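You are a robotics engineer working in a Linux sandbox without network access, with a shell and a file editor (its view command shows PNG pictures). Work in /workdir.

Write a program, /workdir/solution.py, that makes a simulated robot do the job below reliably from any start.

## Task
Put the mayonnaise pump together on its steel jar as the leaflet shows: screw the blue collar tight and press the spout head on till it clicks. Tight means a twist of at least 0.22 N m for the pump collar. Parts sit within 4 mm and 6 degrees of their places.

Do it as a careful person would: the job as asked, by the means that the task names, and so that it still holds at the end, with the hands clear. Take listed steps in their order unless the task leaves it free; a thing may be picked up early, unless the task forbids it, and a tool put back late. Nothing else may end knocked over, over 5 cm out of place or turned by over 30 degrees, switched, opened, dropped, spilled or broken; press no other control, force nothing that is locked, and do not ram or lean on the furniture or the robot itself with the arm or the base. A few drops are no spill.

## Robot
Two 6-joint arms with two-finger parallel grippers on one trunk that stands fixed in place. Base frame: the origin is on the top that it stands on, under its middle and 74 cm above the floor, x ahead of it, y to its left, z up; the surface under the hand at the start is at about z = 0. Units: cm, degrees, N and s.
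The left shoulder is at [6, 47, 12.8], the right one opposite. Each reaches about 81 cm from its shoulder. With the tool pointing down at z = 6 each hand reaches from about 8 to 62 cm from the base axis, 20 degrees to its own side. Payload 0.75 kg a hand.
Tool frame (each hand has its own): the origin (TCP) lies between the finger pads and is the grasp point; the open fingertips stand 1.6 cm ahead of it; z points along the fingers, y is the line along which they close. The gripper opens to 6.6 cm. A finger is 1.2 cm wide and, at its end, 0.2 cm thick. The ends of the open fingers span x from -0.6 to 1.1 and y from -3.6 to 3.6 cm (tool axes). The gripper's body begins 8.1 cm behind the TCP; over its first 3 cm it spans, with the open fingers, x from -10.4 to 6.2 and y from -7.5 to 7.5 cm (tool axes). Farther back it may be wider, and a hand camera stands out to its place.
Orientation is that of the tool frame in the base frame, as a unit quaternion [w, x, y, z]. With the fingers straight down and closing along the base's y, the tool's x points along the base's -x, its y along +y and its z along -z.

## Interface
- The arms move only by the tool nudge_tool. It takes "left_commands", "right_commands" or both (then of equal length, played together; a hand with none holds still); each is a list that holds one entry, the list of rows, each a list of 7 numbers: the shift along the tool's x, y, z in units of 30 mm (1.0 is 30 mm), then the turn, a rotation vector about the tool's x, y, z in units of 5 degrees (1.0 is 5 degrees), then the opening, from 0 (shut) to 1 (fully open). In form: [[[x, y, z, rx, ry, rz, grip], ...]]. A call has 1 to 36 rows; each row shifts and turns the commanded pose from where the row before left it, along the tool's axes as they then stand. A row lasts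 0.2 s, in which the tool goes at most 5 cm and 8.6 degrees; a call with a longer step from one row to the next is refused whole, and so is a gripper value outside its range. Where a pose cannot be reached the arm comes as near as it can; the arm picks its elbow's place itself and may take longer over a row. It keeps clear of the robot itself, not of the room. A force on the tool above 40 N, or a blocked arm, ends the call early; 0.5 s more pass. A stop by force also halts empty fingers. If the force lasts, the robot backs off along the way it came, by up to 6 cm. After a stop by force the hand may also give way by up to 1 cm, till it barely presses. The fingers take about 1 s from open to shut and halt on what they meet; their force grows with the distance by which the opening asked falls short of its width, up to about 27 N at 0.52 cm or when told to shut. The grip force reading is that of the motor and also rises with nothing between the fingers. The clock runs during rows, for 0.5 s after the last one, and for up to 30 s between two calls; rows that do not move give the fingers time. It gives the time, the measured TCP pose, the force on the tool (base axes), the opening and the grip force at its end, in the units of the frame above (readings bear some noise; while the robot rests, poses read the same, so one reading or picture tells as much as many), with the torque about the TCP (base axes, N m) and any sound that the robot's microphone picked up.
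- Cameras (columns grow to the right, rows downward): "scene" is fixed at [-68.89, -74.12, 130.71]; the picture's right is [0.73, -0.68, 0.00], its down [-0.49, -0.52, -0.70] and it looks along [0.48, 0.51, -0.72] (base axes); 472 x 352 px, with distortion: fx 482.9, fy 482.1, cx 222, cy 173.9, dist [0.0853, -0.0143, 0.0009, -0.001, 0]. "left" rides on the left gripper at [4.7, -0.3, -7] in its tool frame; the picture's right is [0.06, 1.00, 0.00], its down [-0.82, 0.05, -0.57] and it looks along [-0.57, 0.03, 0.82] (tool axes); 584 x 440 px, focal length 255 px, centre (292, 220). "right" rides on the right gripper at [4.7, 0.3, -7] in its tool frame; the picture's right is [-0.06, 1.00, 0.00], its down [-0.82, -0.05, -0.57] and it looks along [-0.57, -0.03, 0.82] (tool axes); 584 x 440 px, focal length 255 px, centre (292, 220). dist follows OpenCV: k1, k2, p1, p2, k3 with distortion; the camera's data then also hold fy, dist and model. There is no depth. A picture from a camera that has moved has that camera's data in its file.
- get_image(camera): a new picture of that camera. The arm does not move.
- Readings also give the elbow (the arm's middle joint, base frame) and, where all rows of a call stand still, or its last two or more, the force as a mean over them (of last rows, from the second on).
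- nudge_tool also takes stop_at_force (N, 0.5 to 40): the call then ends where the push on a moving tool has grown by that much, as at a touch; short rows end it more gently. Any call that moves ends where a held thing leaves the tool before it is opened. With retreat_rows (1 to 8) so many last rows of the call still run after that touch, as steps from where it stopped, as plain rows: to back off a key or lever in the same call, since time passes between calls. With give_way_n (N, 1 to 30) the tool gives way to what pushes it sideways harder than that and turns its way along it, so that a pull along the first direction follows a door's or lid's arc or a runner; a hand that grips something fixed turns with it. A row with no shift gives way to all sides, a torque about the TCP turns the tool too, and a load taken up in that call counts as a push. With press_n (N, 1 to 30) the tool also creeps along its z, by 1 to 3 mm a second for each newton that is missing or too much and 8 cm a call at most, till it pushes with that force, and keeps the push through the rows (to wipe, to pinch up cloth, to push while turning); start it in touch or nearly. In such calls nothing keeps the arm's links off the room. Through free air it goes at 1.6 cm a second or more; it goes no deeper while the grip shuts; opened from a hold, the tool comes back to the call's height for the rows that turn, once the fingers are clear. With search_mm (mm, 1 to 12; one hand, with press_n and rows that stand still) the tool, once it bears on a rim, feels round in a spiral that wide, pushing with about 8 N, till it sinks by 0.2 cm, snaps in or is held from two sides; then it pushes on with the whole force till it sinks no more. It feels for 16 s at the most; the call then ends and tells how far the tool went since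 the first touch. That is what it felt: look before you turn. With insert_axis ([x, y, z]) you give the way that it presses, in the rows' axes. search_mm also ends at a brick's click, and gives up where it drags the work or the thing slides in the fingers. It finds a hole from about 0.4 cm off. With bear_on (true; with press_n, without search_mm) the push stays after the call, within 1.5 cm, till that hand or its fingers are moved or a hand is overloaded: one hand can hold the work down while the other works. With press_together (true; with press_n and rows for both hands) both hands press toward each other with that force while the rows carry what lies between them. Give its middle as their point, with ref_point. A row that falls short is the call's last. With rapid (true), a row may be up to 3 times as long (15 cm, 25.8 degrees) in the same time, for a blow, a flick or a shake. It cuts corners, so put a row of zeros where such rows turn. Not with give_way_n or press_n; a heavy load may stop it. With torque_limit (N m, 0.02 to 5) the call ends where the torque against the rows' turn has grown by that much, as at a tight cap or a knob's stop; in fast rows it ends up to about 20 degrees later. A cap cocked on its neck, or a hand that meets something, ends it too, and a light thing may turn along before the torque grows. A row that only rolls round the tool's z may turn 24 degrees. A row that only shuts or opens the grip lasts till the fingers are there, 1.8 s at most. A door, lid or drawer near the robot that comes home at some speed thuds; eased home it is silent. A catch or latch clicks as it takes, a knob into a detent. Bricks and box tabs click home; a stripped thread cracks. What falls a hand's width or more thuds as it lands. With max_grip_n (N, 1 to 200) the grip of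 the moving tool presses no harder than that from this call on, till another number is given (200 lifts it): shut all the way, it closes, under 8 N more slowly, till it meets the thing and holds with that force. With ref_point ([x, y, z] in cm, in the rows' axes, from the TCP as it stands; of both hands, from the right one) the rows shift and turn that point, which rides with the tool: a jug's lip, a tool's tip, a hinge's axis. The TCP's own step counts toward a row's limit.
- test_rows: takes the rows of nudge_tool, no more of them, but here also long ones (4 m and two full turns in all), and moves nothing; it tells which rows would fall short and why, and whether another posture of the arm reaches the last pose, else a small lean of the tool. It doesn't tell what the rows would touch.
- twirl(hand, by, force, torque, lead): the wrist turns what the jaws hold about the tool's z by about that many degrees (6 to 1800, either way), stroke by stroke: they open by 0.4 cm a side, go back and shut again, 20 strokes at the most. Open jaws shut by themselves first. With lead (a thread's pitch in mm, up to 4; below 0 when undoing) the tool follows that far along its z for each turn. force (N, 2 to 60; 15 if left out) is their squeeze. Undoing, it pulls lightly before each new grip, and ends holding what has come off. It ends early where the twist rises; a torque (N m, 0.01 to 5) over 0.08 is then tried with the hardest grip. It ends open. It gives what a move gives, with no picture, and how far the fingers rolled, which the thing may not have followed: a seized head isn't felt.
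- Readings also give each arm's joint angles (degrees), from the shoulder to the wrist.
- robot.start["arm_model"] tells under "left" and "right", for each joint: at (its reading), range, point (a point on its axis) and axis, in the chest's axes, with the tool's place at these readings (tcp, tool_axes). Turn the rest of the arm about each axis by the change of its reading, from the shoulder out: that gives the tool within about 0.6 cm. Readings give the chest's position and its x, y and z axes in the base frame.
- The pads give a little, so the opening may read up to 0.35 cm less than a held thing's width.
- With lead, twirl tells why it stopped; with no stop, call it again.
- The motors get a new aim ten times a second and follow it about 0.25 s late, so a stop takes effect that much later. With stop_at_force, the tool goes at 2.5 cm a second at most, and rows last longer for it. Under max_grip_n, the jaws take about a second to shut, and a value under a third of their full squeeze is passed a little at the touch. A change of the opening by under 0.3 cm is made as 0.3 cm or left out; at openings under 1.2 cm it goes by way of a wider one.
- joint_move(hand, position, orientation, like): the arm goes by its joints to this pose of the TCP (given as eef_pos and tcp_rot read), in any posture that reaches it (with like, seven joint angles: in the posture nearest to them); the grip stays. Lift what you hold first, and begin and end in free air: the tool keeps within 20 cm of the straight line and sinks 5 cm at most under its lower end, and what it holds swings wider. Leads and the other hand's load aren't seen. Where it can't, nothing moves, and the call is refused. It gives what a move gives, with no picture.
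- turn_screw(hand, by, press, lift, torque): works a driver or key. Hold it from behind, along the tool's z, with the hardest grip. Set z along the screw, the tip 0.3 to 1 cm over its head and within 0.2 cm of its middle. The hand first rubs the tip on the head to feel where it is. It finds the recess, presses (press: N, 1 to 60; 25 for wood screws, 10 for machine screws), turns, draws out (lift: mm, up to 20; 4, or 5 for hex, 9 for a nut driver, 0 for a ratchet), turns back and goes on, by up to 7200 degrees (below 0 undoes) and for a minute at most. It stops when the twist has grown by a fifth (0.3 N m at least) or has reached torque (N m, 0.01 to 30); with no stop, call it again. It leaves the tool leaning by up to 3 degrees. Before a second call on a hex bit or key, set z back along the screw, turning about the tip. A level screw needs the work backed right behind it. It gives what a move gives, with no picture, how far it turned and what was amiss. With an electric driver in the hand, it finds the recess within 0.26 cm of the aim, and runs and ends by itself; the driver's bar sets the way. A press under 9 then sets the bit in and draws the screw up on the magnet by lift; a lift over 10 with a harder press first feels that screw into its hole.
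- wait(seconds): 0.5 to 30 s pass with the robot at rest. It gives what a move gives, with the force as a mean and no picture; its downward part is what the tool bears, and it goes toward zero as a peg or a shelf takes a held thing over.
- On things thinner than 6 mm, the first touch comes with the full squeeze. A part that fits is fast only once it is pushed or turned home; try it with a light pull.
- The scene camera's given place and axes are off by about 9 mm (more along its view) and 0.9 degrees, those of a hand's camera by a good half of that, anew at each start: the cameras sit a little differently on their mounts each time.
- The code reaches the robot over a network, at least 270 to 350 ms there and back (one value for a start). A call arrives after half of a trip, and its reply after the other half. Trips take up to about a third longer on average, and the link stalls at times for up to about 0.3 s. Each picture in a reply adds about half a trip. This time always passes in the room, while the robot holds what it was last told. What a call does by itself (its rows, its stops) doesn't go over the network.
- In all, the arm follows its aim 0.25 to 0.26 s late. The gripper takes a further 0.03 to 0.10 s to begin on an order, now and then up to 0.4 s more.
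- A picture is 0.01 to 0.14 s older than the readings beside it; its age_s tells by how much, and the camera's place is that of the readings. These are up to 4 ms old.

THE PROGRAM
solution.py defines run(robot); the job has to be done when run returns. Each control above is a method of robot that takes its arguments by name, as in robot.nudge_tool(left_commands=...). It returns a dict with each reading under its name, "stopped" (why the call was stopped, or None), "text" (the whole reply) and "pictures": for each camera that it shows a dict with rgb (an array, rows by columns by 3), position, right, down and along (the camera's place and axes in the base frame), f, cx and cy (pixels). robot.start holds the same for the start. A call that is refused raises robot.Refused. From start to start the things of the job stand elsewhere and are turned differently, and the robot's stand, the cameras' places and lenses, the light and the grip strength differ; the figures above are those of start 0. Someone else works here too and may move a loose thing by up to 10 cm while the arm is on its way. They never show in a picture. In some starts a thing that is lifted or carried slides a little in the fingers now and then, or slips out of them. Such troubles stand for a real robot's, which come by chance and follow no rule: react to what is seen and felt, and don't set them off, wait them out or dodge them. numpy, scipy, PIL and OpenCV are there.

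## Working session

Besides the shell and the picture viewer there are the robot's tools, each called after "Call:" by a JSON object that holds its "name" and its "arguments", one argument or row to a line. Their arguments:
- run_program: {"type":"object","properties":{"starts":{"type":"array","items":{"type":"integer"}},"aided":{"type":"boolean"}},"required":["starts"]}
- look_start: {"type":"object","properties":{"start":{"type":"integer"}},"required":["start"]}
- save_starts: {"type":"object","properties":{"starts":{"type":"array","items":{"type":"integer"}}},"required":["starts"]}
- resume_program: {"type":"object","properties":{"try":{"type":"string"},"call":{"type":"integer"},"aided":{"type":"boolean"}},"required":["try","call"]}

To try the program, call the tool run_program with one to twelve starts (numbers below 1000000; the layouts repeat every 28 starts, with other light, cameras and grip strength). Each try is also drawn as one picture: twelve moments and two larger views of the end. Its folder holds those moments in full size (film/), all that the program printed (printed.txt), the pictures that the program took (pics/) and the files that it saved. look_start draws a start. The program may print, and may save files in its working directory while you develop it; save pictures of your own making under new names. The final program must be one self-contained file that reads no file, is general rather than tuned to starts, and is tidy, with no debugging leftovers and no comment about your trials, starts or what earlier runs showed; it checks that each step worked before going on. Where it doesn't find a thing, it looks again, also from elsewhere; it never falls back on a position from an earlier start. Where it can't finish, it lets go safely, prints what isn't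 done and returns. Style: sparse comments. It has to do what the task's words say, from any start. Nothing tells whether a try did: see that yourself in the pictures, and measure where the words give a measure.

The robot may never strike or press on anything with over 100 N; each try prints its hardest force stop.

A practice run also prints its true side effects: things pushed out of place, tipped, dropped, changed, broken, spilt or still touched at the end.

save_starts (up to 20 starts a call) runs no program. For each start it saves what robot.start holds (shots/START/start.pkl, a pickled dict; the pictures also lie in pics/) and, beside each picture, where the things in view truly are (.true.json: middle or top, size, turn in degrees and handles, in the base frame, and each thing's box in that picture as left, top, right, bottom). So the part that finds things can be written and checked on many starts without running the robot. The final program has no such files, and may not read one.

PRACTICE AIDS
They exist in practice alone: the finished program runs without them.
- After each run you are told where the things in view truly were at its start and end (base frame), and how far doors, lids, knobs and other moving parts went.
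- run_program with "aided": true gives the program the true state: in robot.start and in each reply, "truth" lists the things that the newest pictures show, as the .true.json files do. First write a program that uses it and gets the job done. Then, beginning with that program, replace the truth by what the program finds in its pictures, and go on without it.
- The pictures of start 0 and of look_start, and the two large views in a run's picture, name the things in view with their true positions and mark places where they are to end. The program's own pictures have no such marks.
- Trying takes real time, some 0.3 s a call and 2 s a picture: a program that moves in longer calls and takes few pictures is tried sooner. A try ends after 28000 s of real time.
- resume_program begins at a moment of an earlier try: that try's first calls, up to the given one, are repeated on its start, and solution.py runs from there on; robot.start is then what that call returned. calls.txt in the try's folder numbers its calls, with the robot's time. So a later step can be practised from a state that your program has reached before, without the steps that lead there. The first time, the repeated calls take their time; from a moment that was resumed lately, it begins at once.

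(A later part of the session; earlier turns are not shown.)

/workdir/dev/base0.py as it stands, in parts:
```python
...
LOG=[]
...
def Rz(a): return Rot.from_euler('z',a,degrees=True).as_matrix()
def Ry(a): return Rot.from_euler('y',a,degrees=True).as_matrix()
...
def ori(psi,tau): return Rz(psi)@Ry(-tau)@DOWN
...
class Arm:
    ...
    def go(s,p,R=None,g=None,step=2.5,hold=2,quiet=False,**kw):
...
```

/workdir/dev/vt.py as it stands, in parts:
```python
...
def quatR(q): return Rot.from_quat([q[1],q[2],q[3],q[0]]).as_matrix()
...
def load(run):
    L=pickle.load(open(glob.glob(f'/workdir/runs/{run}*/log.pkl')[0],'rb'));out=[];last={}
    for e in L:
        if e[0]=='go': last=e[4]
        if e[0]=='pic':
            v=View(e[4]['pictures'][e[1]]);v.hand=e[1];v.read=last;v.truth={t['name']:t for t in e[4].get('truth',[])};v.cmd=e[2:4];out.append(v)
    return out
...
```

View /workdir/tmp/m.png

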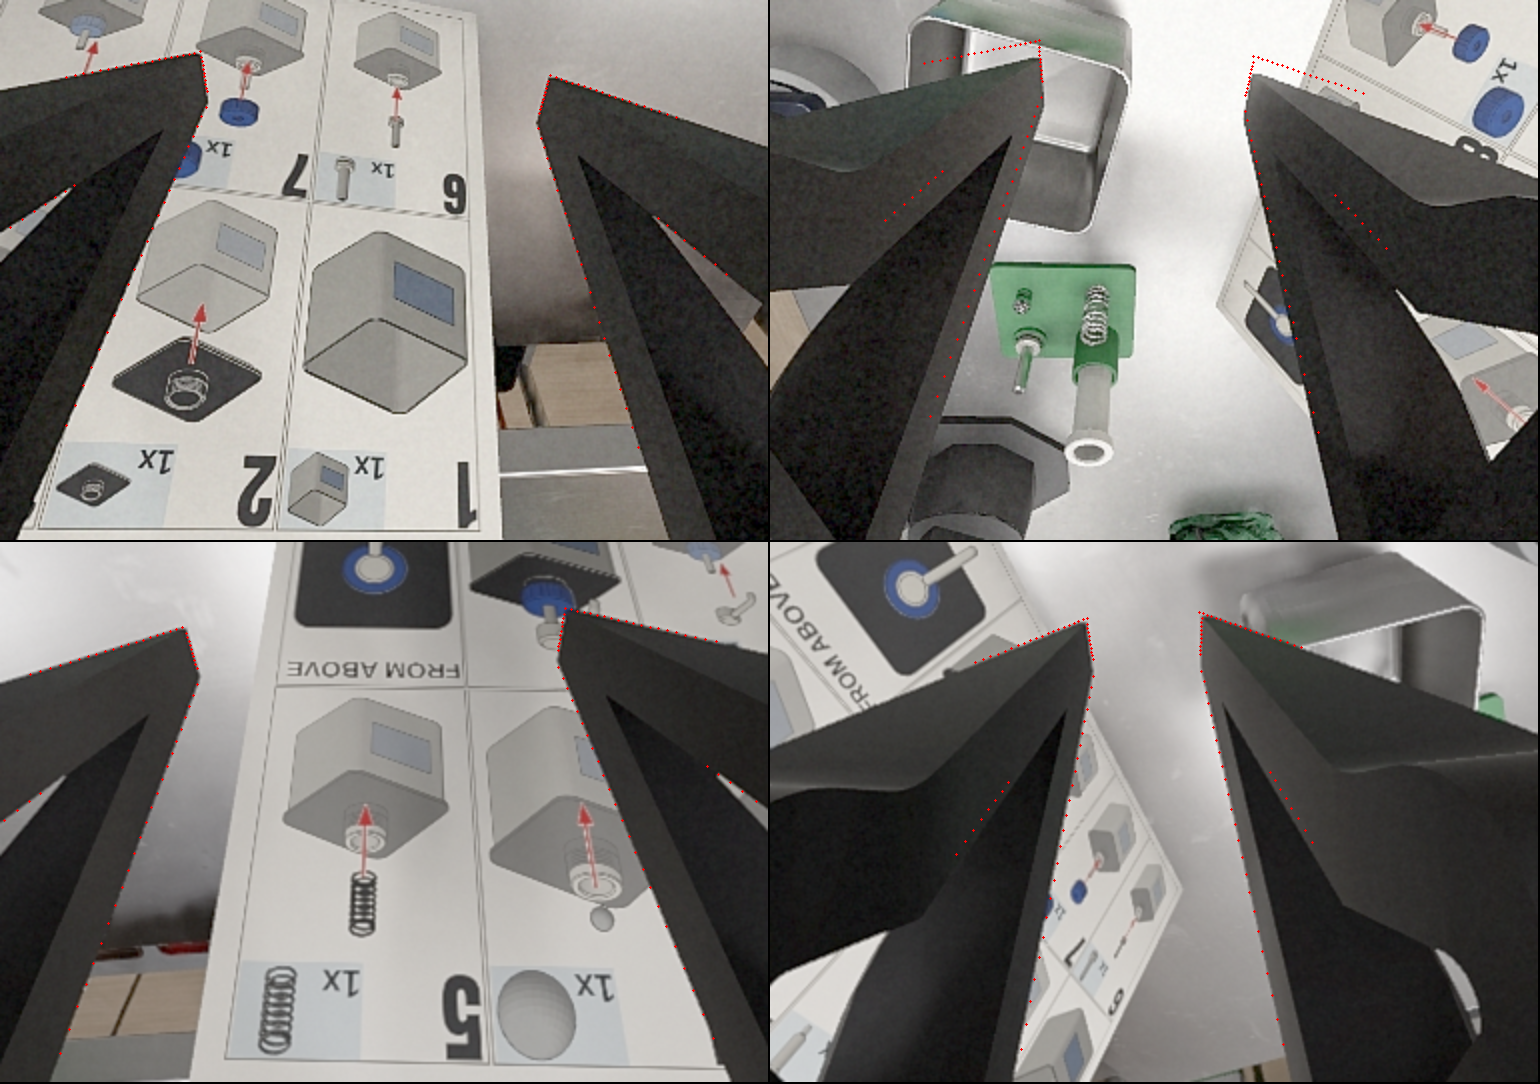

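```bash
cd /workdir/dev; python3 - <<'E'
from vt import *
V=load('005')
for v in V:
    h=v.hand;R=quatR(v.read[h+'_tcp_rot']);t=np.array(v.read[h+'_eef_pos'])
    print(h[0],R.T@(v.t0-t),end=' | ')
print()
L=pickle.load(open(glob.glob('/workdir/runs/005*/log.pkl')[0],'rb'))
G=[e for e in L if e[0]=='go'][-97:]
p0=G[0][2]
for e in G[:66]: print(e[2]-p0,np.array(e[4]['left_eef_pos'])-p0,np.array(e[4]['left_joint angles'])[[0,1,3,4,5,6]],np.array(e[4]['left_mean force']))
E
```

```text
r [ 4.67  0.34 -6.99] | r [ 4.64  0.32 -6.98] | r [ 4.63  0.33 -6.99] | l [ 4.56 -0.38 -7.07] | r [ 4.62  0.3  -6.98] | l [ 4.57 -0.39 -7.06] | l [ 4.54 -0.41 -7.04] | r [ 4.67  0.33 -7.06] | r [ 4.69  0.32 -7.05] | r [ 4.68  0.36 -7.08] | r [ 4.7   0.34 -7.08] | r [ 4.69  0.34 -7.07] | r [ 4.7   0.36 -7.08] | r [ 4.78  0.3  -7.09] | r [ 4.78  0.31 -7.05] | r [ 4.8   0.32 -7.04] | r [ 4.76  0.33 -7.06] | r [ 4.78  0.32 -7.03] | r [ 4.62  0.22 -7.06] | r [ 4.66  0.27 -6.98] | r [ 4.7   0.34 -7.04] | r [ 4.65  0.34 -7.01] | l [ 4.85 -0.49 -7.06] | l [ 4.87 -0.48 -7.03] | l [ 4.86 -0.48 -7.04] | l [ 4.58 -0.46 -7.05] | l [ 4.6  -0.44 -6.99] | l [ 4.51 -0.36 -6.96] | l [ 4.51 -0.35 -6.94] | l [ 4.55 -0.38 -7.03] | l [ 4.55 -0.37 -7.07] | l [ 4.53 -0.36 -7.03] | l [ 4.55 -0.39 -6.98] | l [ 4.77 -0.51 -7.04] | l [ 4.84 -0.49 -7.03] | 
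[0. 0. 0.] [ 0.4  -0.03 -0.68] [76.7 18.7 78.9 -0.3 83.4  7.3] [  3.54 -13.49   2.04]
[0.1 0.  0. ] [ 0.38  0.   -0.61] [76.7 18.6 79.  -0.3 83.4  7.3] [  3.44 -13.87   1.79]
[0.2 0.  0. ] [ 0.38  0.01 -0.61] [76.7 18.6 79.  -0.3 83.4  7.2] [  2.47 -11.33   1.36]
[0.3 0.  0. ] [ 0.38  0.02 -0.6 ] [76.7 18.6 79.1 -0.3 83.3  6.9] [ 0.69 -5.44 -0.66]
[0.4 0.  0. ] [ 0.38  0.03 -0.59] [76.7 18.5 79.1 -0.3 83.4  6.9] [ 0.72 -4.36 -0.63]
[0.5 0.  0. ] [ 0.39  0.03 -0.57] [76.7 18.5 79.1 -0.3 83.4  6.8] [ 0.69 -7.3  -0.04]
[0.6 0.  0. ] [ 0.4   0.04 -0.56] [76.7 18.5 79.1 -0.3 83.4  6.7] [-0.43 -2.3  -1.99]
[0.7 0.  0. ] [ 0.47  0.08 -0.54] [76.5 18.5 79.1 -0.3 83.4  6.5] [-0.26 -2.18 -1.12]
[0.8 0.  0. ] [ 0.49  0.08 -0.52] [76.5 18.5 79.1 -0.3 83.4  6.5] [-1.65  1.33 -2.53]
[0.7 0.  0. ] [ 0.5   0.09 -0.5 ] [76.5 18.5 79.  -0.3 83.4  6.5] [-1.82  4.91 -3.81]
[0.6 0.  0. ] [ 0.51  0.04 -0.48] [76.5 18.5 79.  -0.3 83.4  6.5] [-0.4   0.41 -2.01]
[0.5 0.  0. ] [ 0.51  0.03 -0.47] [76.5 18.5 79.  -0.3 83.4  6.5] [ 1.11 -5.55  0.42]
[0.4 0.  0. ] [ 0.51  0.04 -0.46] [76.5 18.4 79.  -0.3 83.4  6.5] [ 1.43 -5.41  0.22]
[0.3 0.  0. ] [ 0.51  0.01 -0.46] [76.5 18.4 79.  -0.3 83.3  6.5] [ 2.77 -8.53  1.91]
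[0.2 0.  0. ] [ 0.49  0.02 -0.46] [76.5 18.4 79.  -0.3 83.3  6.5] [ 3.33 -9.23  1.43]
[0.1 0.  0. ] [ 0.45  0.06 -0.44] [76.6 18.4 79.1 -0.3 83.3  6.6] [ 2.54 -6.18  0.08]
[0. 0. 0.] [ 0.33  0.02 -0.46] [76.8 18.4 79.1 -0.3 83.3  6.8] [ 2.61 -6.99  0.98]
[-0.1  0.   0. ] [ 0.29  0.02 -0.46] [76.8 18.4 79.1 -0.3 83.3  6.8] [ 2.83 -8.11  1.68]
[-0.2  0.   0. ] [ 0.26  0.02 -0.47] [76.8 18.3 79.1 -0.3 83.3  6.9] [ 2.57 -5.87  0.36]
[-0.3  0.   0. ] [ 0.11  0.   -0.5 ] [77.  18.3 79.2 -0.3 83.2  7.1] [ 3.58 -9.35  1.52]
[-0.4  0.   0. ] [ 0.   -0.01 -0.52] [77.2 18.3 79.3 -0.3 83.2  7.2] [  3.59 -10.15   1.37]
[-0.5  0.   0. ] [-0.04 -0.01 -0.52] [77.2 18.3 79.3 -0.3 83.2  7.3] [ 2.67 -7.11  0.5 ]
[-0.6  0.   0. ] [-0.16 -0.04 -0.51] [77.4 18.3 79.3 -0.3 83.2  7.4] [  3.63 -10.76   1.51]
[-0.7  0.   0. ] [-0.21 -0.04 -0.51] [77.4 18.2 79.3 -0.3 83.2  7.5] [ 2.85 -7.38  0.45]
[-0.8  0.   0. ] [-0.44 -0.06 -0.53] [77.7 18.2 79.4 -0.3 83.2  7.7] [ 2.96 -8.42  0.74]
[-0.7  0.   0. ] [-0.45 -0.05 -0.52] [77.7 18.2 79.4 -0.3 83.2  7.7] [ 2.88 -8.65  1.13]
[-0.6  0.   0. ] [-0.45 -0.04 -0.52] [77.7 18.2 79.4 -0.3 83.2  7.7] [ 1.78 -4.41 -0.34]
[-0.5  0.   0. ] [-0.46 -0.03 -0.51] [77.7 18.2 79.4 -0.3 83.2  7.7] [ 1.83 -7.51  0.76]
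[-0.4  0.   0. ] [-0.45 -0.04 -0.51] [77.7 18.1 79.5 -0.3 83.1  7.7] [ 1.08 -8.14  1.6 ]
[-0.3  0.   0. ] [-0.44 -0.03 -0.51] [77.7 18.1 79.5 -0.3 83.1  7.7] [-0.39 -2.38 -0.68]
[-0.2  0.   0. ] [-0.43 -0.03 -0.5 ] [77.7 18.1 79.5 -0.3 83.1  7.7] [-0.66 -2.43 -0.64]
[-0.1  0.   0. ] [-0.41 -0.02 -0.5 ] [77.7 18.1 79.5 -0.3 83.1  7.7] [ 0.   -5.34  0.44]
[0. 0. 0.] [-0.31  0.02 -0.48] [77.6 18.1 79.5 -0.3 83.1  7.6] [-1.08  0.51 -1.49]
[0.  0.1 0. ] [-0.13  0.01 -0.45] [77.3 18.1 79.5 -0.3 83.1  7.3] [-0.05 -4.43  1.04]
[0.  0.2 0. ] [-0.12  0.02 -0.45] [77.3 18.1 79.5 -0.3 83.1  7.3] [ 0.49 -7.91  1.53]
[0.  0.3 0. ] [-0.13  0.09 -0.54] [77.3 18.1 79.7 -0.3 83.1  7.3] [  2.23 -12.86   2.52]
[0.  0.4 0. ] [-0.15  0.23 -0.65] [77.3 18.  80.  -0.3 83.   7.3] [  2.25 -14.19   1.73]
[0.  0.5 0. ] [-0.16  0.34 -0.69] [77.3 17.8 80.4 -0.3 82.9  7.3] [  2.36 -14.48   2.07]
[0.  0.6 0. ] [-0.17  0.43 -0.63] [77.3 17.6 80.6 -0.3 82.8  7.3] [  2.33 -14.33   2.03]
[0.  0.7 0. ] [-0.16  0.46 -0.63] [77.2 17.6 80.6 -0.3 82.8  7.2] [  2.05 -13.43   2.06]
[0.  0.8 0. ] [-0.14  0.56 -0.7 ] [77.2 17.3 81.1 -0.3 82.5  7.2] [  2.27 -14.68   2.06]
[0.  0.7 0. ] [-0.09  0.61 -0.69] [77.1 17.3 81.1 -0.3 82.6  7.1] [-0.13 -5.28 -1.42]
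[0.  0.6 0. ] [-0.04  0.61 -0.67] [77.1 17.3 81.1 -0.5 82.6  7.1] [ 0.12 -2.42 -2.17]
[0.  0.5 0. ] [-0.03  0.61 -0.65] [77.1 17.3 81.1 -0.5 82.5  7.1] [ 0.29 -2.52 -2.56]
[0.  0.4 0. ] [-0.02  0.6  -0.62] [77.1 17.2 81.1 -0.5 82.5  7.1] [-0.75  1.6  -3.51]
[0.  0.3 0. ] [-0.03  0.57 -0.6 ] [77.1 17.2 81.  -0.5 82.5  7.1] [-0.87  3.95 -3.27]
[0.  0.2 0. ] [ 0.    0.54 -0.52] [77.1 17.2 80.9 -0.5 82.6  7.1] [-2.02  7.91 -4.3 ]
[0.  0.1 0. ] [ 0.03  0.43 -0.28] [77.1 17.2 80.4 -0.5 82.9  7.1] [-1.97 10.45 -4.54]
[ 0. -0.  0.] [ 0.07  0.3  -0.17] [77.1 17.3 80.  -0.6 83.   7.1] [-3.5  12.66 -4.25]
[ 0.  -0.1  0. ] [ 0.07  0.27 -0.15] [77.1 17.4 80.  -0.6 83.   7.1] [-2.27 10.76 -3.1 ]
[ 0.  -0.2  0. ] [ 0.09  0.14 -0.16] [77.1 17.6 79.6 -0.6 83.2  7.1] [-2.73 12.58 -3.74]
[ 0.  -0.3  0. ] [ 0.09  0.11 -0.21] [77.1 17.7 79.5 -0.6 83.2  7.1] [-1.96 12.04 -2.93]
[ 0.  -0.4  0. ] [ 0.11  0.01 -0.16] [77.1 17.9 79.2 -0.6 83.2  7.1] [-2.36 11.29 -3.42]
[ 0.  -0.5  0. ] [ 0.11 -0.01 -0.14] [77.1 18.  79.1 -0.6 83.2  7.1] [-2.04 11.5  -3.65]
[ 0.  -0.6  0. ] [ 0.13 -0.14 -0.14] [77.1 18.2 78.7 -0.6 83.4  7.1] [-2.44 13.01 -4.21]
[ 0.  -0.7  0. ] [ 0.15 -0.31 -0.23] [77.2 18.6 78.3 -0.6 83.5  7.1] [-1.8  13.33 -4.48]
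[ 0.  -0.8  0. ] [ 0.19 -0.39 -0.23] [77.2 18.7 78.  -0.6 83.6  7.2] [-2.31 13.35 -3.85]
[ 0.  -0.7  0. ] [ 0.19 -0.41 -0.22] [77.2 18.8 78.  -0.6 83.6  7.2] [-0.8   6.92 -1.67]
[ 0.  -0.6  0. ] [ 0.19 -0.43 -0.21] [77.2 18.8 78.  -0.6 83.6  7.2] [-0.58  6.11 -1.36]
[ 0.  -0.5  0. ] [ 0.18 -0.5  -0.22] [77.2 18.8 78.  -0.6 83.3  7.2] [ 1.92 -5.91  2.84]
[ 0.  -0.4  0. ] [ 0.17 -0.46 -0.27] [77.2 18.8 78.1 -0.6 83.3  7.2] [ 2.58 -8.54  3.  ]
[ 0.  -0.3  0. ] [ 0.13 -0.27 -0.62] [77.2 18.8 78.8 -0.6 83.1  7.2] [  2.93 -10.53   2.35]
[ 0.  -0.2  0. ] [ 0.12 -0.26 -0.62] [77.2 18.7 78.8 -0.6 83.1  7.2] [ 2.04 -7.26  0.32]
[ 0.  -0.1  0. ] [ 0.08 -0.2  -0.67] [77.2 18.7 79.  -0.6 83.1  7.2] [  3.28 -14.4    1.84]
[ 0. -0.  0.] [ 0.07 -0.19 -0.67] [77.2 18.7 79.  -0.6 83.1  7.2] [  3.31 -13.49   1.74]
[ 0.  -0.   0.1] [ 0.06 -0.17 -0.67] [77.2 18.6 79.1 -0.6 83.1  7.2] [  2.98 -13.05   1.1 ]
```

```bash
cd /workdir; cat > dev/kin.py <<'E'
L1,L2,L3,BEND=30.59,30.0,19.97,11.31
SH={'left':np.array([6,47,12.8]),'right':np.array([6,-47,12.8])}
def fk(h,q):
    A=Rz(q[0]);e=SH[h]+L1*(A@Ry(q[1]+BEND))[:,2];B=A@Ry(q[1]+q[2]);w=e+L2*B[:,2]
    R=B@Rz(q[3])@Ry(q[4])@Rz(q[5]);return w+L3*R[:,2],R,e
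def ik(h,p,R):
    w=p-L3*R[:,2]-SH[h];d=np.linalg.norm(w);a=np.degrees(np.arctan2(w[1],w[0]))
    up=np.degrees(np.arccos(w[2]/d));al=np.degrees(np.arccos((L1**2+d*d-L2**2)/(2*L1*d)));be=np.degrees(np.arccos((L2**2+d*d-L1**2)/(2*L2*d)))
    q2=up-al-BEND;M=(Rz(a)@Ry(up+be)).T@R
    return np.array([a,q2,up+be-q2,*np.degrees([np.arctan2(M[1,2],M[0,2]),np.arccos(M[2,2]),np.arctan2(M[2,1],-M[2,0])])])
E
cat dev/base0.py dev/kin.py - > solution.py <<'E'
def run(robot):
    L=Arm(robot,'left');R=Arm(robot,'right')
    r=robot.test_rows(left_commands=[[[0,0,0,0,0,0,1]]]);print(r['text'],{k:v for k,v in r.items() if k not in('text','truth')})
    r=robot.test_rows(left_commands=[[[-20,0,0,0,0,0,1]]]);print(r['text'])
    rs=np.random.RandomState(1)
    for A,p,o in [(L,[17,0,19],ori(-70,15)),(L,[17,25,10],ori(-60,0)),(L,[24,30,24],ori(-60,0)),(R,[17,0,19],ori(70,15)),(R,[15,-22,18],ori(60,0))]:
        A.go(p,o);q0=ik(A.name,np.array(p,float),o)
        for k in range(50 if p[0]!=24 else 0):
            q=q0+rs.uniform(-1,1,6)*np.array([1,1.5,1.5,1.5,1.5,1.5])
            pp,RR,_=fk(A.name,q);A.go(pp,RR,hold=1,quiet=True,step=1)
    pickle.dump(LOG,open('log.pkl','wb'))
E
```

```text
(no output)
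```

Call:
{"name": "run_program", "arguments": {
  "starts": [0,1]
}}

```text
start 0: the program ran to its end; ended at 312 s after 207 calls; force stops 0; side effects: none; picture: runs/006_start0/film.png
truly, at the start (base frame, cm): pump jar middle [16.1, 3.6, 5.2], turned -104.0 degrees; pump lid middle [19.3, 27.8, 2.5], turned -93.0 degrees; pump barrel middle [20.0, -23.0, 6.5], turned -90.0 degrees; pump spring middle [20.0, -17.0, 3.3], turned -90.0 degrees; pump plunger middle [13.5, -23.0, 3.8], turned -90.0 degrees; pump collar middle [9.4, 28.4, 1.9], turned -93.0 degrees; spout head middle [15.4, 17.5, 1.9], turned -93.0 degrees; mayonnaise pump leaflet middle [43.8, 0.6, 13.3], turned -99.0 degrees; draining stand middle [17.0, -20.0, 2.7], turned -90.0 degrees; draining board middle [16.1, 24.5, 0.4], turned -93.0 degrees
truly, at the end (base frame, cm): pump jar middle [16.1, 3.6, 5.2], turned -104.0 degrees; pump lid middle [19.3, 27.8, 2.5], turned -93.0 degrees; pump barrel middle [20.0, -23.0, 6.5], turned -90.0 degrees; valve ball middle [13.5, -17.0, 2.4], turned -90.0 degrees; pump spring middle [20.0, -17.0, 3.3], turned -90.0 degrees; pump plunger middle [13.5, -23.0, 3.8], turned -90.0 degrees; pump collar middle [9.4, 28.4, 1.9], turned -93.0 degrees; spout head middle [15.4, 17.5, 1.9], turned -93.0 degrees; draining stand middle [17.0, -20.0, 2.7], turned -90.0 degrees; draining board middle [16.1, 24.5, 0.4], turned -93.0 degrees; mayonnaise pump leaflet middle [43.8, 0.6, 13.3], turned -99.0 degrees
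every row is in reach {'stopped': None, 'every row is in reach': '', 'pictures': {}}
left hand would fall short: row 1 (row 1: the arm is stretched; short by 46.7 cm and 0.0 degrees; no clear posture reaches the last pose from here)
left cmd [17.  0. 19.] err [0.49 0.28 0.27] rot [-0.16 -0.68  0.71] None 4.1 [-0.1, 1.7, 2.3] [77.3, 13.8, 0.0, 79.9, -2.8, 71.2, 8.5] 6.59
left cmd [17. 25. 10.] err [ 0.22 -0.18 -0.16] rot [-0.39 -0.44 -0.1 ] None 82.6 [1.7, -8.2, 1.1] [63.3, -15.2, 0.0, 131.9, -0.2, 62.8, 3.3] 6.59
left cmd [24. 30. 24.] err [-0.44  0.29 -0.22] rot [-0.31 -0.08  0.25] None 157.9 [-6.6, 3.2, -6.7] [43.4, -22.2, 0.0, 110.4, 0.2, 91.6, -16.4] 6.59
right cmd [17.  0. 19.] err [0.37 0.08 0.61] rot [ 0.25 -0.65 -0.38] None 161.4 [-0.5, 0.9, 3.4] [77.5, 14.3, 0.0, 78.6, -2.7, 71.8, 8.3] 6.59
right cmd [ 15. -22.  18.] err [-0.01  0.18 -0.09] rot [ 0.29 -0.5   0.1 ] None 239.5 [2.0, 7.9, 1.8] [70.6, -16.7, 0.0, 117.0, -0.3, 79.3, 10.5] 6.59

start 1: the program ran to its end; ended at 299 s after 207 calls; force stops 0; side effects: none; picture: runs/006_start1/film.png
truly, at the start (base frame, cm): pump jar middle [18.3, 0.7, 5.2], turned -123.0 degrees; pump lid middle [19.8, 27.8, 2.5], turned -99.0 degrees; pump barrel middle [20.0, -23.0, 6.5], turned -90.0 degrees; valve ball middle [13.5, -17.0, 2.4], turned -90.0 degrees; pump spring middle [20.0, -17.0, 3.3], turned -90.0 degrees; pump plunger middle [13.5, -23.0, 3.8], turned -90.0 degrees; pump collar middle [10.0, 29.4, 1.9], turned -99.0 degrees; spout head middle [14.9, 18.0, 1.9], turned -99.0 degrees; mayonnaise pump leaflet middle [43.9, -4.3, 13.3], turned -99.0 degrees; draining stand middle [17.0, -20.0, 2.7], turned -90.0 degrees; draining board middle [16.3, 24.8, 0.4], turned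 -99.0 degrees
truly, at the end (base frame, cm): pump jar middle [18.3, 0.7, 5.2], turned -123.0 degrees; pump lid middle [19.8, 27.8, 2.5], turned -99.0 degrees; pump barrel middle [20.0, -23.0, 6.5], turned -90.0 degrees; valve ball middle [13.5, -17.0, 2.4], turned -90.0 degrees; pump spring middle [20.0, -17.0, 3.3], turned -90.0 degrees; pump plunger middle [13.5, -23.0, 3.8], turned -90.0 degrees; pump collar middle [10.0, 29.4, 1.9], turned -99.0 degrees; spout head middle [14.9, 18.0, 1.9], turned -99.0 degrees; draining stand middle [17.0, -20.0, 2.7], turned -90.0 degrees; draining board middle [16.3, 24.8, 0.4], turned -99.0 degrees; mayonnaise pump leaflet middle [43.9, -4.3, 13.3], turned -99.0 degrees
every row is in reach {'stopped': None, 'every row is in reach': '', 'pictures': {}}
left hand would fall short: row 1 (row 1: the arm is stretched; short by 54.0 cm and 0.0 degrees; no clear posture reaches the last pose from here)
left cmd [17.  0. 19.] err [5.03 1.5  0.3 ] rot [-0.21 -0.12 10.2 ] None 3.9 [12.7, 5.6, 5.8] [71.9, 14.2, 0.0, 79.3, -3.3, 71.6, 12.7] 6.6
left cmd [17. 25. 10.] err [-0.16 -0.24  0.12] rot [-0.6  -0.58 -0.  ] None 79.3 [1.2, -8.2, 0.9] [64.2, -15.8, 0.0, 132.0, -0.3, 63.1, 4.3] 6.6
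left cmd [24. 30. 24.] err [-0.31  0.22 -0.11] rot [-0.58 -0.32 -0.16] None 150.9 [-5.2, 2.5, -5.4] [43.3, -22.2, 0.0, 110.2, 0.2, 91.4, -16.9] 6.6
right cmd [17.  0. 19.] err [ 0.2  -0.04  0.31] rot [ 0.37 -0.43 -0.35] None 154.3 [0.7, 2.2, 4.4] [77.6, 14.1, 0.0, 79.5, -2.5, 71.2, 8.3] 6.6
right cmd [ 15. -22.  18.] err [ 0.01  0.23 -0.15] rot [ 0.02 -0.26  0.26] None 228.6 [0.9, 6.7, 1.5] [70.5, -16.5, 0.0, 116.9, -0.2, 79.4, 10.3] 6.6
```

```bash
cd /workdir/dev; cat > fr.py <<'E'
exec(open('base0.py').read());exec(open('kin.py').read())
import glob,cv2
from scipy.optimize import least_squares
def qread(h,r):
    s=1 if h=='right' else -1
    j=np.array(r[h+'_joint angles'])[[0,1,3,4,5,6]]*[s,1,1,s,1,s]
    return j,ik(h,np.array(r[h+'_eef_pos']),quatR(r[h+'_tcp_rot']))
W=np.full((8*210,6*300,3),255,np.uint8)
for si,run in enumerate(['006_start0','006_start1']):
    L=pickle.load(open(f'/workdir/runs/{run}/log.pkl','rb'))
    segs=[L[1:51],L[52:102],L[104:154],L[155:205]]
    for gi,S in enumerate(segs):
        h=S[0][1];C=np.array([ik(h,e[2],e[3]) for e in S]);Q=np.array([qread(h,e[4]) for e in S])
        print(run,h,'ik-joint',(Q[:,1]-Q[:,0]).mean(0),(Q[:,1]-Q[:,0]).std(0))
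        q=Q[:,1];dq=np.diff(q,axis=0);u=C[1:]-q[:-1]
        for j in range(6):
            ox,oy=j*300+150,(si*4+gi)*210+105
            cv2.line(W,(ox-140,oy),(ox+140,oy),(0,0,0));cv2.line(W,(ox,oy-100),(ox,oy+100),(0,0,0));cv2.line(W,(ox-100,oy+100),(ox+100,oy-100),(200,200,200))
            for t in(-2,-1,1,2):cv2.line(W,(ox+t*60,oy-3),(ox+t*60,oy+3),(0,0,0))
            for a,b in zip(u[:,j],dq[:,j]): cv2.circle(W,(int(ox+a*60),int(oy-b*60)),2,(0,0,255),-1)
cv2.imwrite('/workdir/tmp/m.png',W)
E
python3 fr.py
```

```text
006_start0 left ik-joint [ 0.01 -0.1   0.12  0.01 -0.07 -0.05] [0.04 0.04 0.05 0.06 0.07 0.07]
006_start0 left ik-joint [-0.01 -0.09  0.11  0.   -0.06 -0.04] [0.05 0.04 0.05 0.05 0.06 0.08]
006_start0 right ik-joint [ 0.01 -0.1   0.11 -0.01 -0.06  0.06] [0.04 0.05 0.08 0.06 0.08 0.07]
006_start0 right ik-joint [ 0.01 -0.1   0.11 -0.   -0.05  0.05] [0.04 0.04 0.05 0.05 0.05 0.07]
006_start1 left ik-joint [ 0.01 -0.1   0.11 -0.   -0.06 -0.05] [0.04 0.05 0.07 0.05 0.08 0.06]
006_start1 left ik-joint [ 0.01 -0.1   0.1   0.   -0.05 -0.04] [0.05 0.04 0.04 0.07 0.06 0.1 ]
006_start1 right ik-joint [-0.01 -0.11  0.13 -0.01 -0.08  0.03] [0.04 0.05 0.07 0.05 0.08 0.07]
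006_start1 right ik-joint [-0.   -0.1   0.11 -0.   -0.05  0.04] [0.05 0.05 0.05 0.05 0.05 0.07]
```

View /workdir/tmp/m.png

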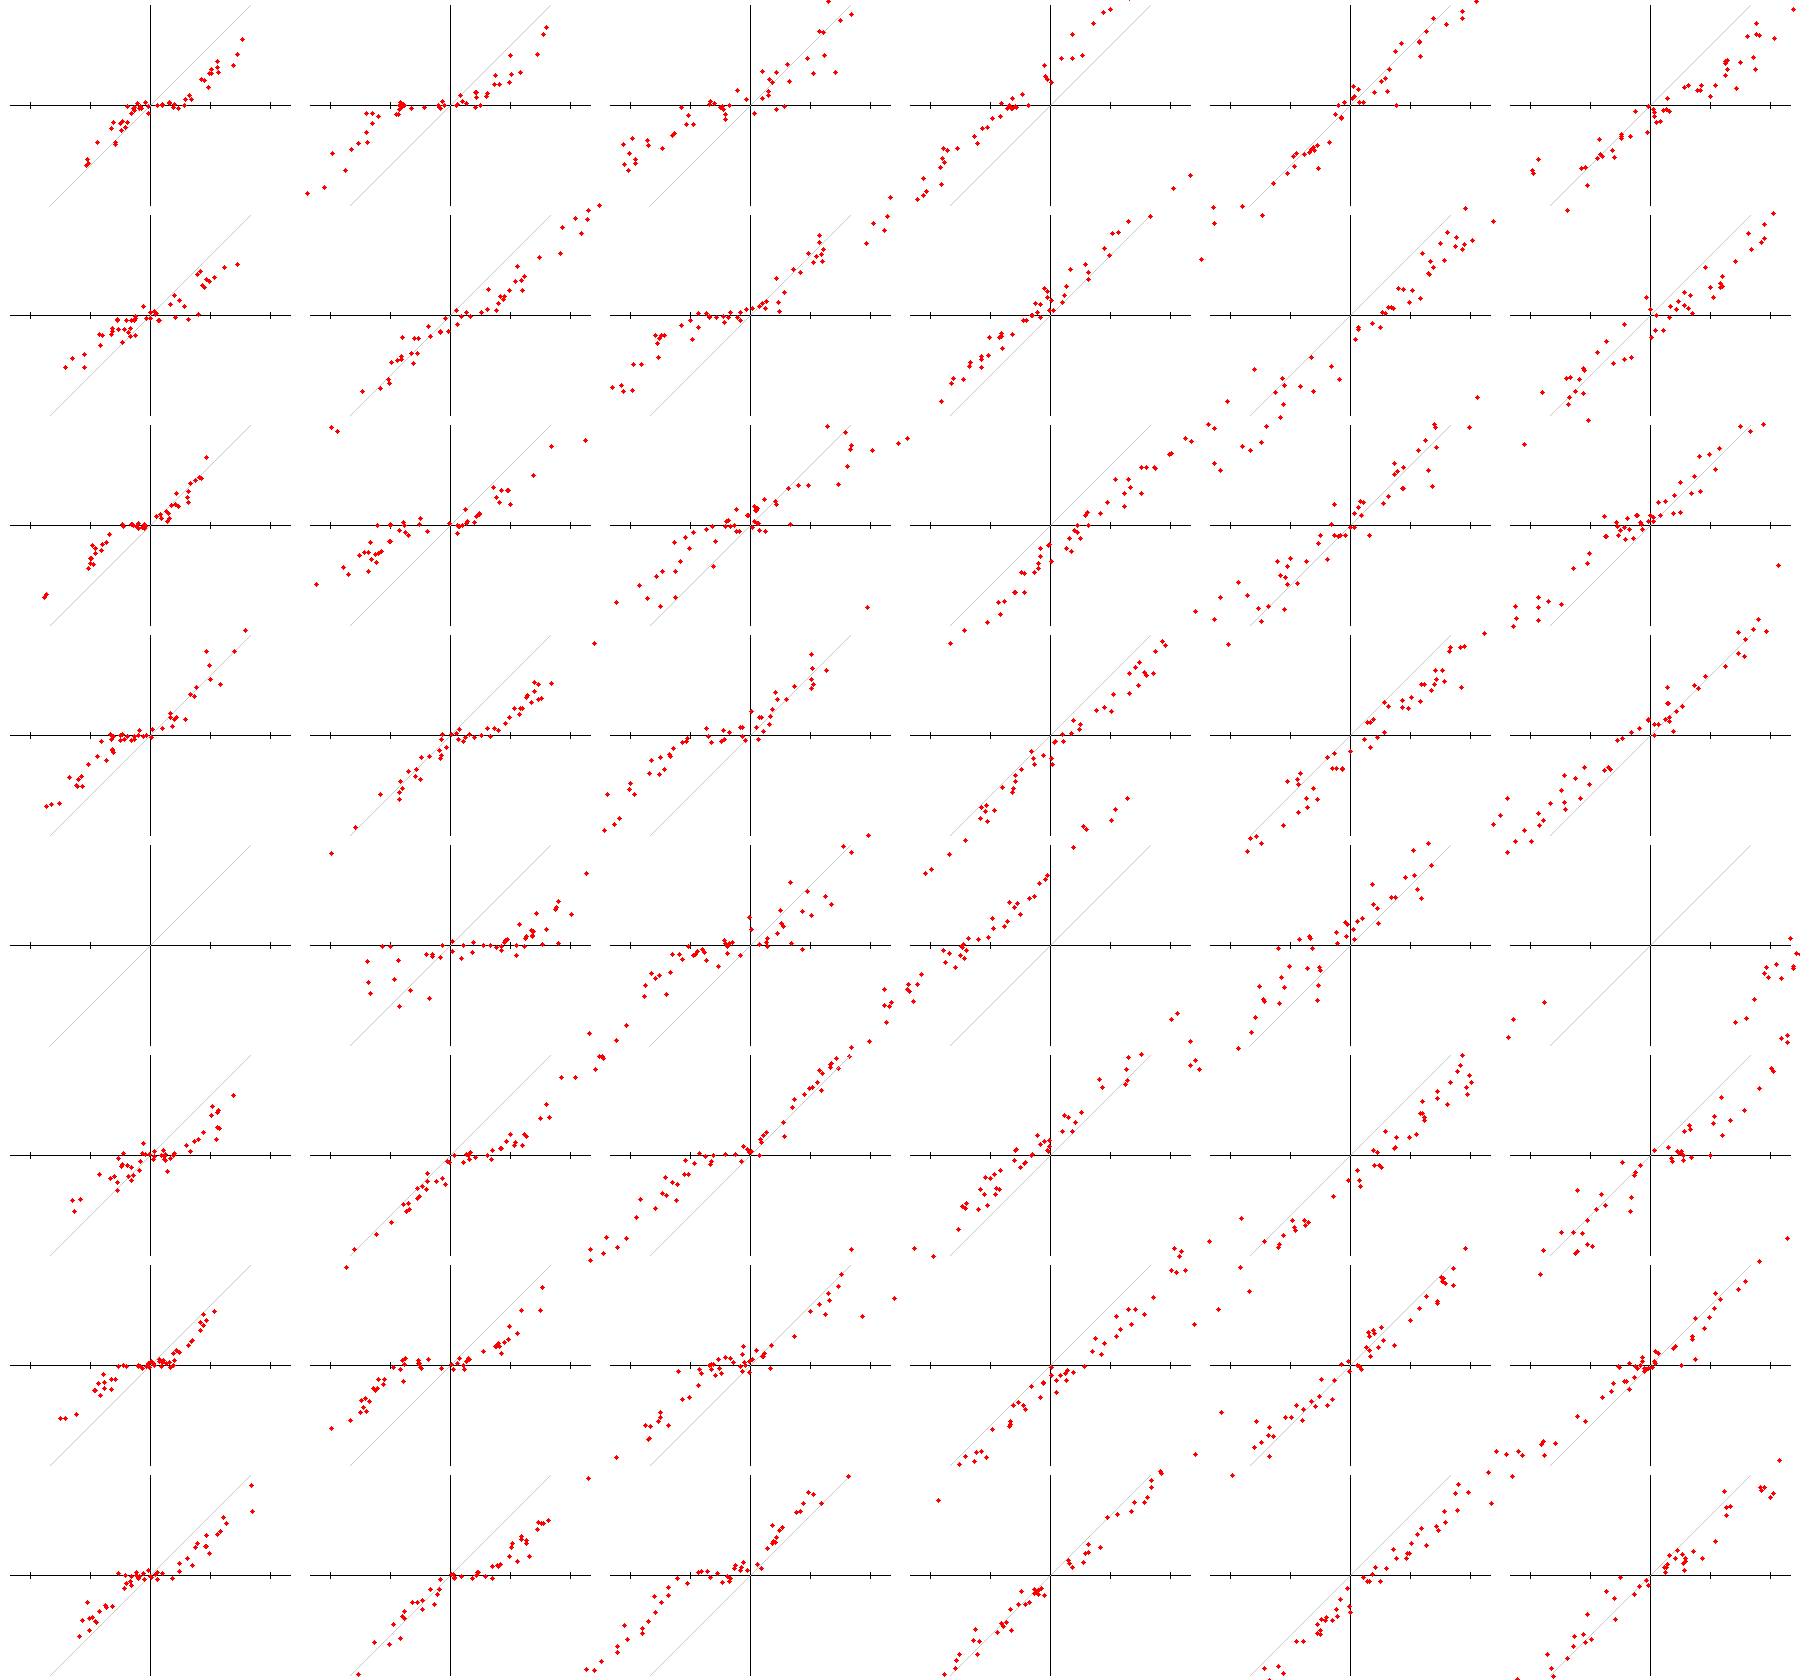

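```bash
cd /workdir/dev; cat > fr2.py <<'E'
exec(open('base0.py').read());exec(open('kin.py').read())
def qread(h,r): return ik(h,np.array(r[h+'_eef_pos']),quatR(r[h+'_tcp_rot']))
for si,run in enumerate(['006_start0']):
    L=pickle.load(open(f'/workdir/runs/{run}/log.pkl','rb'))
    segs=[L[1:51],L[155:205]]
    for gi,S in enumerate(segs):
        h=S[0][1];C=np.array([ik(h,e[2],e[3]) for e in S]);Q=np.array([qread(h,e[4]) for e in S])
        E=C-Q;D=np.diff(C,axis=0)
        for k in range(1,22): print(D[k-1],E[k],np.array(S[k][4][h+'_eef_pos'])-S[k][2],S[k][4]['clock'])
        X=np.c_[D,np.ones(49)]
        for j in range(6):
            c=np.linalg.lstsq(X,E[1:,j],rcond=None)[0];print(j,c,E[1:,j].std().round(2),(E[1:,j]-X@c).std().round(2))
        print(np.corrcoef(E.T))
E
python3 fr2.py
```

```text
[-0.46 -1.12  1.19  0.71  0.82  1.78] [-0.25 -0.86  0.51 -0.75 -0.13  0.67] [ 0.5  -0.14 -0.42] 6.8
[ 0.04  1.6  -1.11  0.39 -0.01 -0.38] [-0.24  0.39 -0.62 -0.35  0.07  0.18] [ 0.26  0.31 -0.04] 8.2
[-0.13 -2.04  2.32  0.89 -0.31  0.4 ] [-0.35 -0.91  0.18 -0.27 -0.09  0.29] [ 0.4  -0.05 -0.65] 9.7
[ 1.47  2.09 -2.15 -2.79 -0.43  0.56] [ 0.5   0.64 -1.4  -0.75  0.54  0.61] [-0.27  0.35 -0.26] 11.1
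[-1.56 -1.42  2.62  1.48  1.57 -1.69] [-0.05 -0.8   0.01 -0.62  0.38 -0.04] [ 0.28 -0.15 -0.62] 12.6
[ 1.18  1.24 -2.82  0.65  0.89  1.3 ] [ 0.41  0.31 -0.66 -0.35  0.06  0.57] [-0.28  0.2  -0.13] 14.1
[-0.81 -0.14  0.25 -0.91 -0.24 -1.36] [-0.03  0.02 -0.16 -0.73 -0.17  0.05] [ 0.24  0.17 -0.09] 15.4
[ 0.01 -1.98 -0.25  0.69 -2.09 -0.08] [ 0.   -1.15 -0.25 -0.46 -0.28 -0.01] [ 0.14  0.06 -1.16] 17.1
[ 0.41 -0.23  1.66 -1.6   1.13  1.3 ] [ 0.4  -1.24  0.87 -0.61 -0.17  0.71] [-0.05 -0.43 -0.51] 18.5
[-0.78  1.08  0.36  0.8  -1.62 -0.49] [-0.09 -0.1   0.41 -0.59 -0.1   0.32] [ 0.29 -0.07  0.17] 20.1
[ 1.12  0.3   0.75  0.52  2.56 -1.2 ] [ 0.44  0.15 -0.07 -0.54 -0.    0.02] [-0.19 -0.01  0.09] 21.5
[-1.05  0.88 -1.64 -1.26  0.07  0.63] [-0.31  0.53 -1.12 -0.48 -0.06  0.32] [ 0.31  0.58 -0.23] 23.0
[ 1.22 -0.24  1.46  1.37 -0.53  0.  ] [ 0.5   0.25 -0.09 -0.64  0.17  0.44] [-0.19 -0.05  0.18] 24.6
[-0.96  0.51 -1.37  1.02 -0.26  0.82] [-0.19  0.28 -0.73 -0.39 -0.13  0.53] [ 0.21  0.41 -0.21] 25.9
[-0.31  0.16  0.07 -1.16 -0.77 -1.15] [-0.19  0.23 -0.67 -0.83 -0.09  0.15] [ 0.36  0.4  -0.21] 27.2
[ 1.58 -1.13 -1.34  0.12 -0.24  0.87] [ 0.72 -0.75 -1.21 -0.65  0.28  0.87] [-0.45  0.16 -1.35] 28.9
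[-0.03 -0.65  2.72  0.02 -0.93  1.21] [ 0.6  -0.94  0.1  -0.74  0.09  0.97] [-0.22 -0.23 -0.71] 30.3
[-0.39  1.92 -2.21 -1.46  2.75 -0.7 ] [ 0.22  0.61 -1.44 -0.62  0.53  0.34] [-0.07  0.42 -0.31] 31.6
[-1.25 -0.73  1.74  2.36 -0.66 -1.72] [-0.05 -0.18  0.14 -0.73  0.08  0.38] [ 0.29 -0.04 -0.04] 33.0
[-0.09 -2.19 -2.18 -2.03  0.45  1.24] [-0.08 -0.89 -0.95 -0.66  0.14  0.48] [ 0.25  0.22 -1.31] 34.9
[ 1.07  2.45  0.29  0.1  -0.82  1.29] [ 0.45  0.38 -0.72 -0.53  0.11  0.6 ] [-0.26  0.22 -0.1 ] 36.7
0 [ 0.32 -0.01  0.03 -0.01  0.03 -0.03  0.16] 0.32 0.2
1 [ 0.02  0.37 -0.03  0.    0.03 -0.12 -0.22] 0.59 0.27
2 [ 0.    0.01  0.33  0.02  0.01  0.08 -0.37] 0.55 0.33
3 [ 0.01  0.02 -0.01  0.07  0.02  0.02 -0.66] 0.18 0.15
4 [ 0.02 -0.   -0.01 -0.04  0.07 -0.05  0.09] 0.23 0.2
5 [-0.01  0.01 -0.    0.03 -0.02  0.24  0.39] 0.34 0.2
[[ 1.    0.05 -0.04 -0.27  0.31  0.1 ]
 [ 0.05  1.   -0.29  0.05  0.16 -0.25]
 [-0.04 -0.29  1.   -0.   -0.45 -0.04]
 [-0.27  0.05 -0.    1.   -0.14 -0.14]
 [ 0.31  0.16 -0.45 -0.14  1.   -0.08]
 [ 0.1  -0.25 -0.04 -0.14 -0.08  1.  ]]
[ 1.5  -2.56  1.42 -2.76  0.04 -0.59] [ 0.1   0.01 -0.05  0.23  0.17 -0.53] [ 0.13 -0.01 -0.02] 242.3
[-0.73  2.77  1.07  1.26  0.41  1.79] [-0.37  0.57  0.25  0.27  0.05  0.13] [-0.04  0.11  0.38] 243.8
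[-0.27 -1.36 -2.17 -0.25 -1.7  -0.15] [-0.57  0.09 -0.93  0.43  0.08 -0.28] [-0.24 -0.32 -0.44] 245.5
[-0.04 -0.24  2.21  0.47  0.8  -1.37] [-0.31 -0.06  0.2   0.44  0.3  -0.51] [0.07 0.19 0.07] 247.0
[-0.81 -0.09 -2.58 -0.71  0.28  2.09] [-0.26  0.23 -1.39  0.12  0.54  0.27] [-0.23 -0.38 -0.62] 248.5
[ 0.07  0.76  1.42  1.46 -1.08 -2.65] [-0.17  0.71 -0.36  0.52  0.54 -0.43] [ 0.08 -0.07  0.15] 250.0
[ 0.58  0.37 -0.92 -0.03  0.44  0.4 ] [ 0.15  0.64 -1.05  0.4   0.53 -0.27] [ 0.08 -0.39 -0.24] 251.2
[-0.77 -1.19  0.57 -0.33 -0.66 -0.19] [-0.38  0.02 -0.38  0.2   0.42 -0.4 ] [-0.11  0.02 -0.19] 252.5
[-0.   -0.85  0.81 -0.77  0.75  1.22] [-0.35  0.25 -0.27  0.21  0.62  0.03] [-0.06  0.1  -0.02] 253.8
[ 1.95  2.16  0.14  1.55 -0.84 -1.46] [-0.15  0.88 -0.25  0.37  0.34 -0.75] [ 0.03 -0.08  0.28] 255.3
[-1.04 -1.46  0.71 -1.29  1.5   2.47] [-0.44  0.11 -0.13  0.34  0.37 -0.04] [-0.06  0.09 -0.02] 256.8
[-0.05  1.58 -2.05 -0.65 -0.63 -1.04] [-0.41  0.84 -0.79 -0.03  0.04 -0.54] [-0.33 -0.32 -0.01] 258.3
[-0.45 -0.62 -0.33 -0.54  1.63 -0.93] [-0.5   0.33 -1.    0.1   0.28 -0.54] [-0.31 -0.28 -0.36] 259.6
[ 0.33 -0.3   1.15 -0.05  0.01  2.14] [-0.25  0.02  0.23  0.54  0.08  0.  ] [0.11 0.1  0.13] 260.9
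[ 0.85 -0.86  0.01  0.79 -0.96  0.07] [ 0.34  0.12  0.17  0.3  -0.15  0.08] [ 0.25 -0.08  0.14] 262.2
[-1.    1.15 -0.61  1.31 -0.69 -0.25] [-0.68  0.64 -0.51  0.63 -0.2  -0.27] [-0.22 -0.3   0.03] 263.6
[ 0.88  0.28  0.43 -1.69 -0.85 -1.7 ] [ 0.09  0.73  0.01  0.11 -0.28 -0.2 ] [ 0.03 -0.18  0.35] 264.8
[-1.43 -0.21  0.6   0.66  2.18  0.64] [-0.62  0.52  0.01  0.37  0.43  0.05] [-0.11  0.16  0.24] 266.3
[ 0.01 -1.68 -1.43 -0.28 -2.15  0.21] [-0.6  -0.16 -0.84  0.2   0.23  0.  ] [-0.3  -0.17 -0.52] 267.9
[ 0.94  1.45  0.72  1.54  1.21 -1.77] [ 0.05  0.63 -0.11  0.71  0.35 -0.34] [ 0.26 -0.07  0.24] 269.3
[ 0.72  0.12  1.17  0.31 -1.21  0.66] [-0.02  0.64  0.23  0.63 -0.02  0.02] [ 0.21 -0.03  0.41] 270.6
0 [ 0.21 -0.01  0.02 -0.01  0.01 -0.02 -0.24] 0.27 0.19
1 [ 0.02  0.24 -0.01 -0.01  0.02 -0.02  0.37] 0.33 0.18
2 [ 0.01  0.04  0.32  0.   -0.06  0.03 -0.47] 0.47 0.27
3 [ 0.02 -0.01  0.01  0.08  0.    0.02  0.32] 0.18 0.13
4 [-0.03  0.   -0.02  0.01  0.09 -0.    0.32] 0.22 0.2
5 [-0.07 -0.02  0.02  0.01 -0.04  0.12 -0.2 ] 0.25 0.19
[[ 1.    0.04  0.13  0.   -0.03  0.17]
 [ 0.04  1.    0.02  0.1   0.1  -0.1 ]
 [ 0.13  0.02  1.    0.01 -0.29  0.02]
 [ 0.    0.1   0.01  1.   -0.03 -0.21]
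 [-0.03  0.1  -0.29 -0.03  1.    0.02]
 [ 0.17 -0.1   0.02 -0.21  0.02  1.  ]]
```

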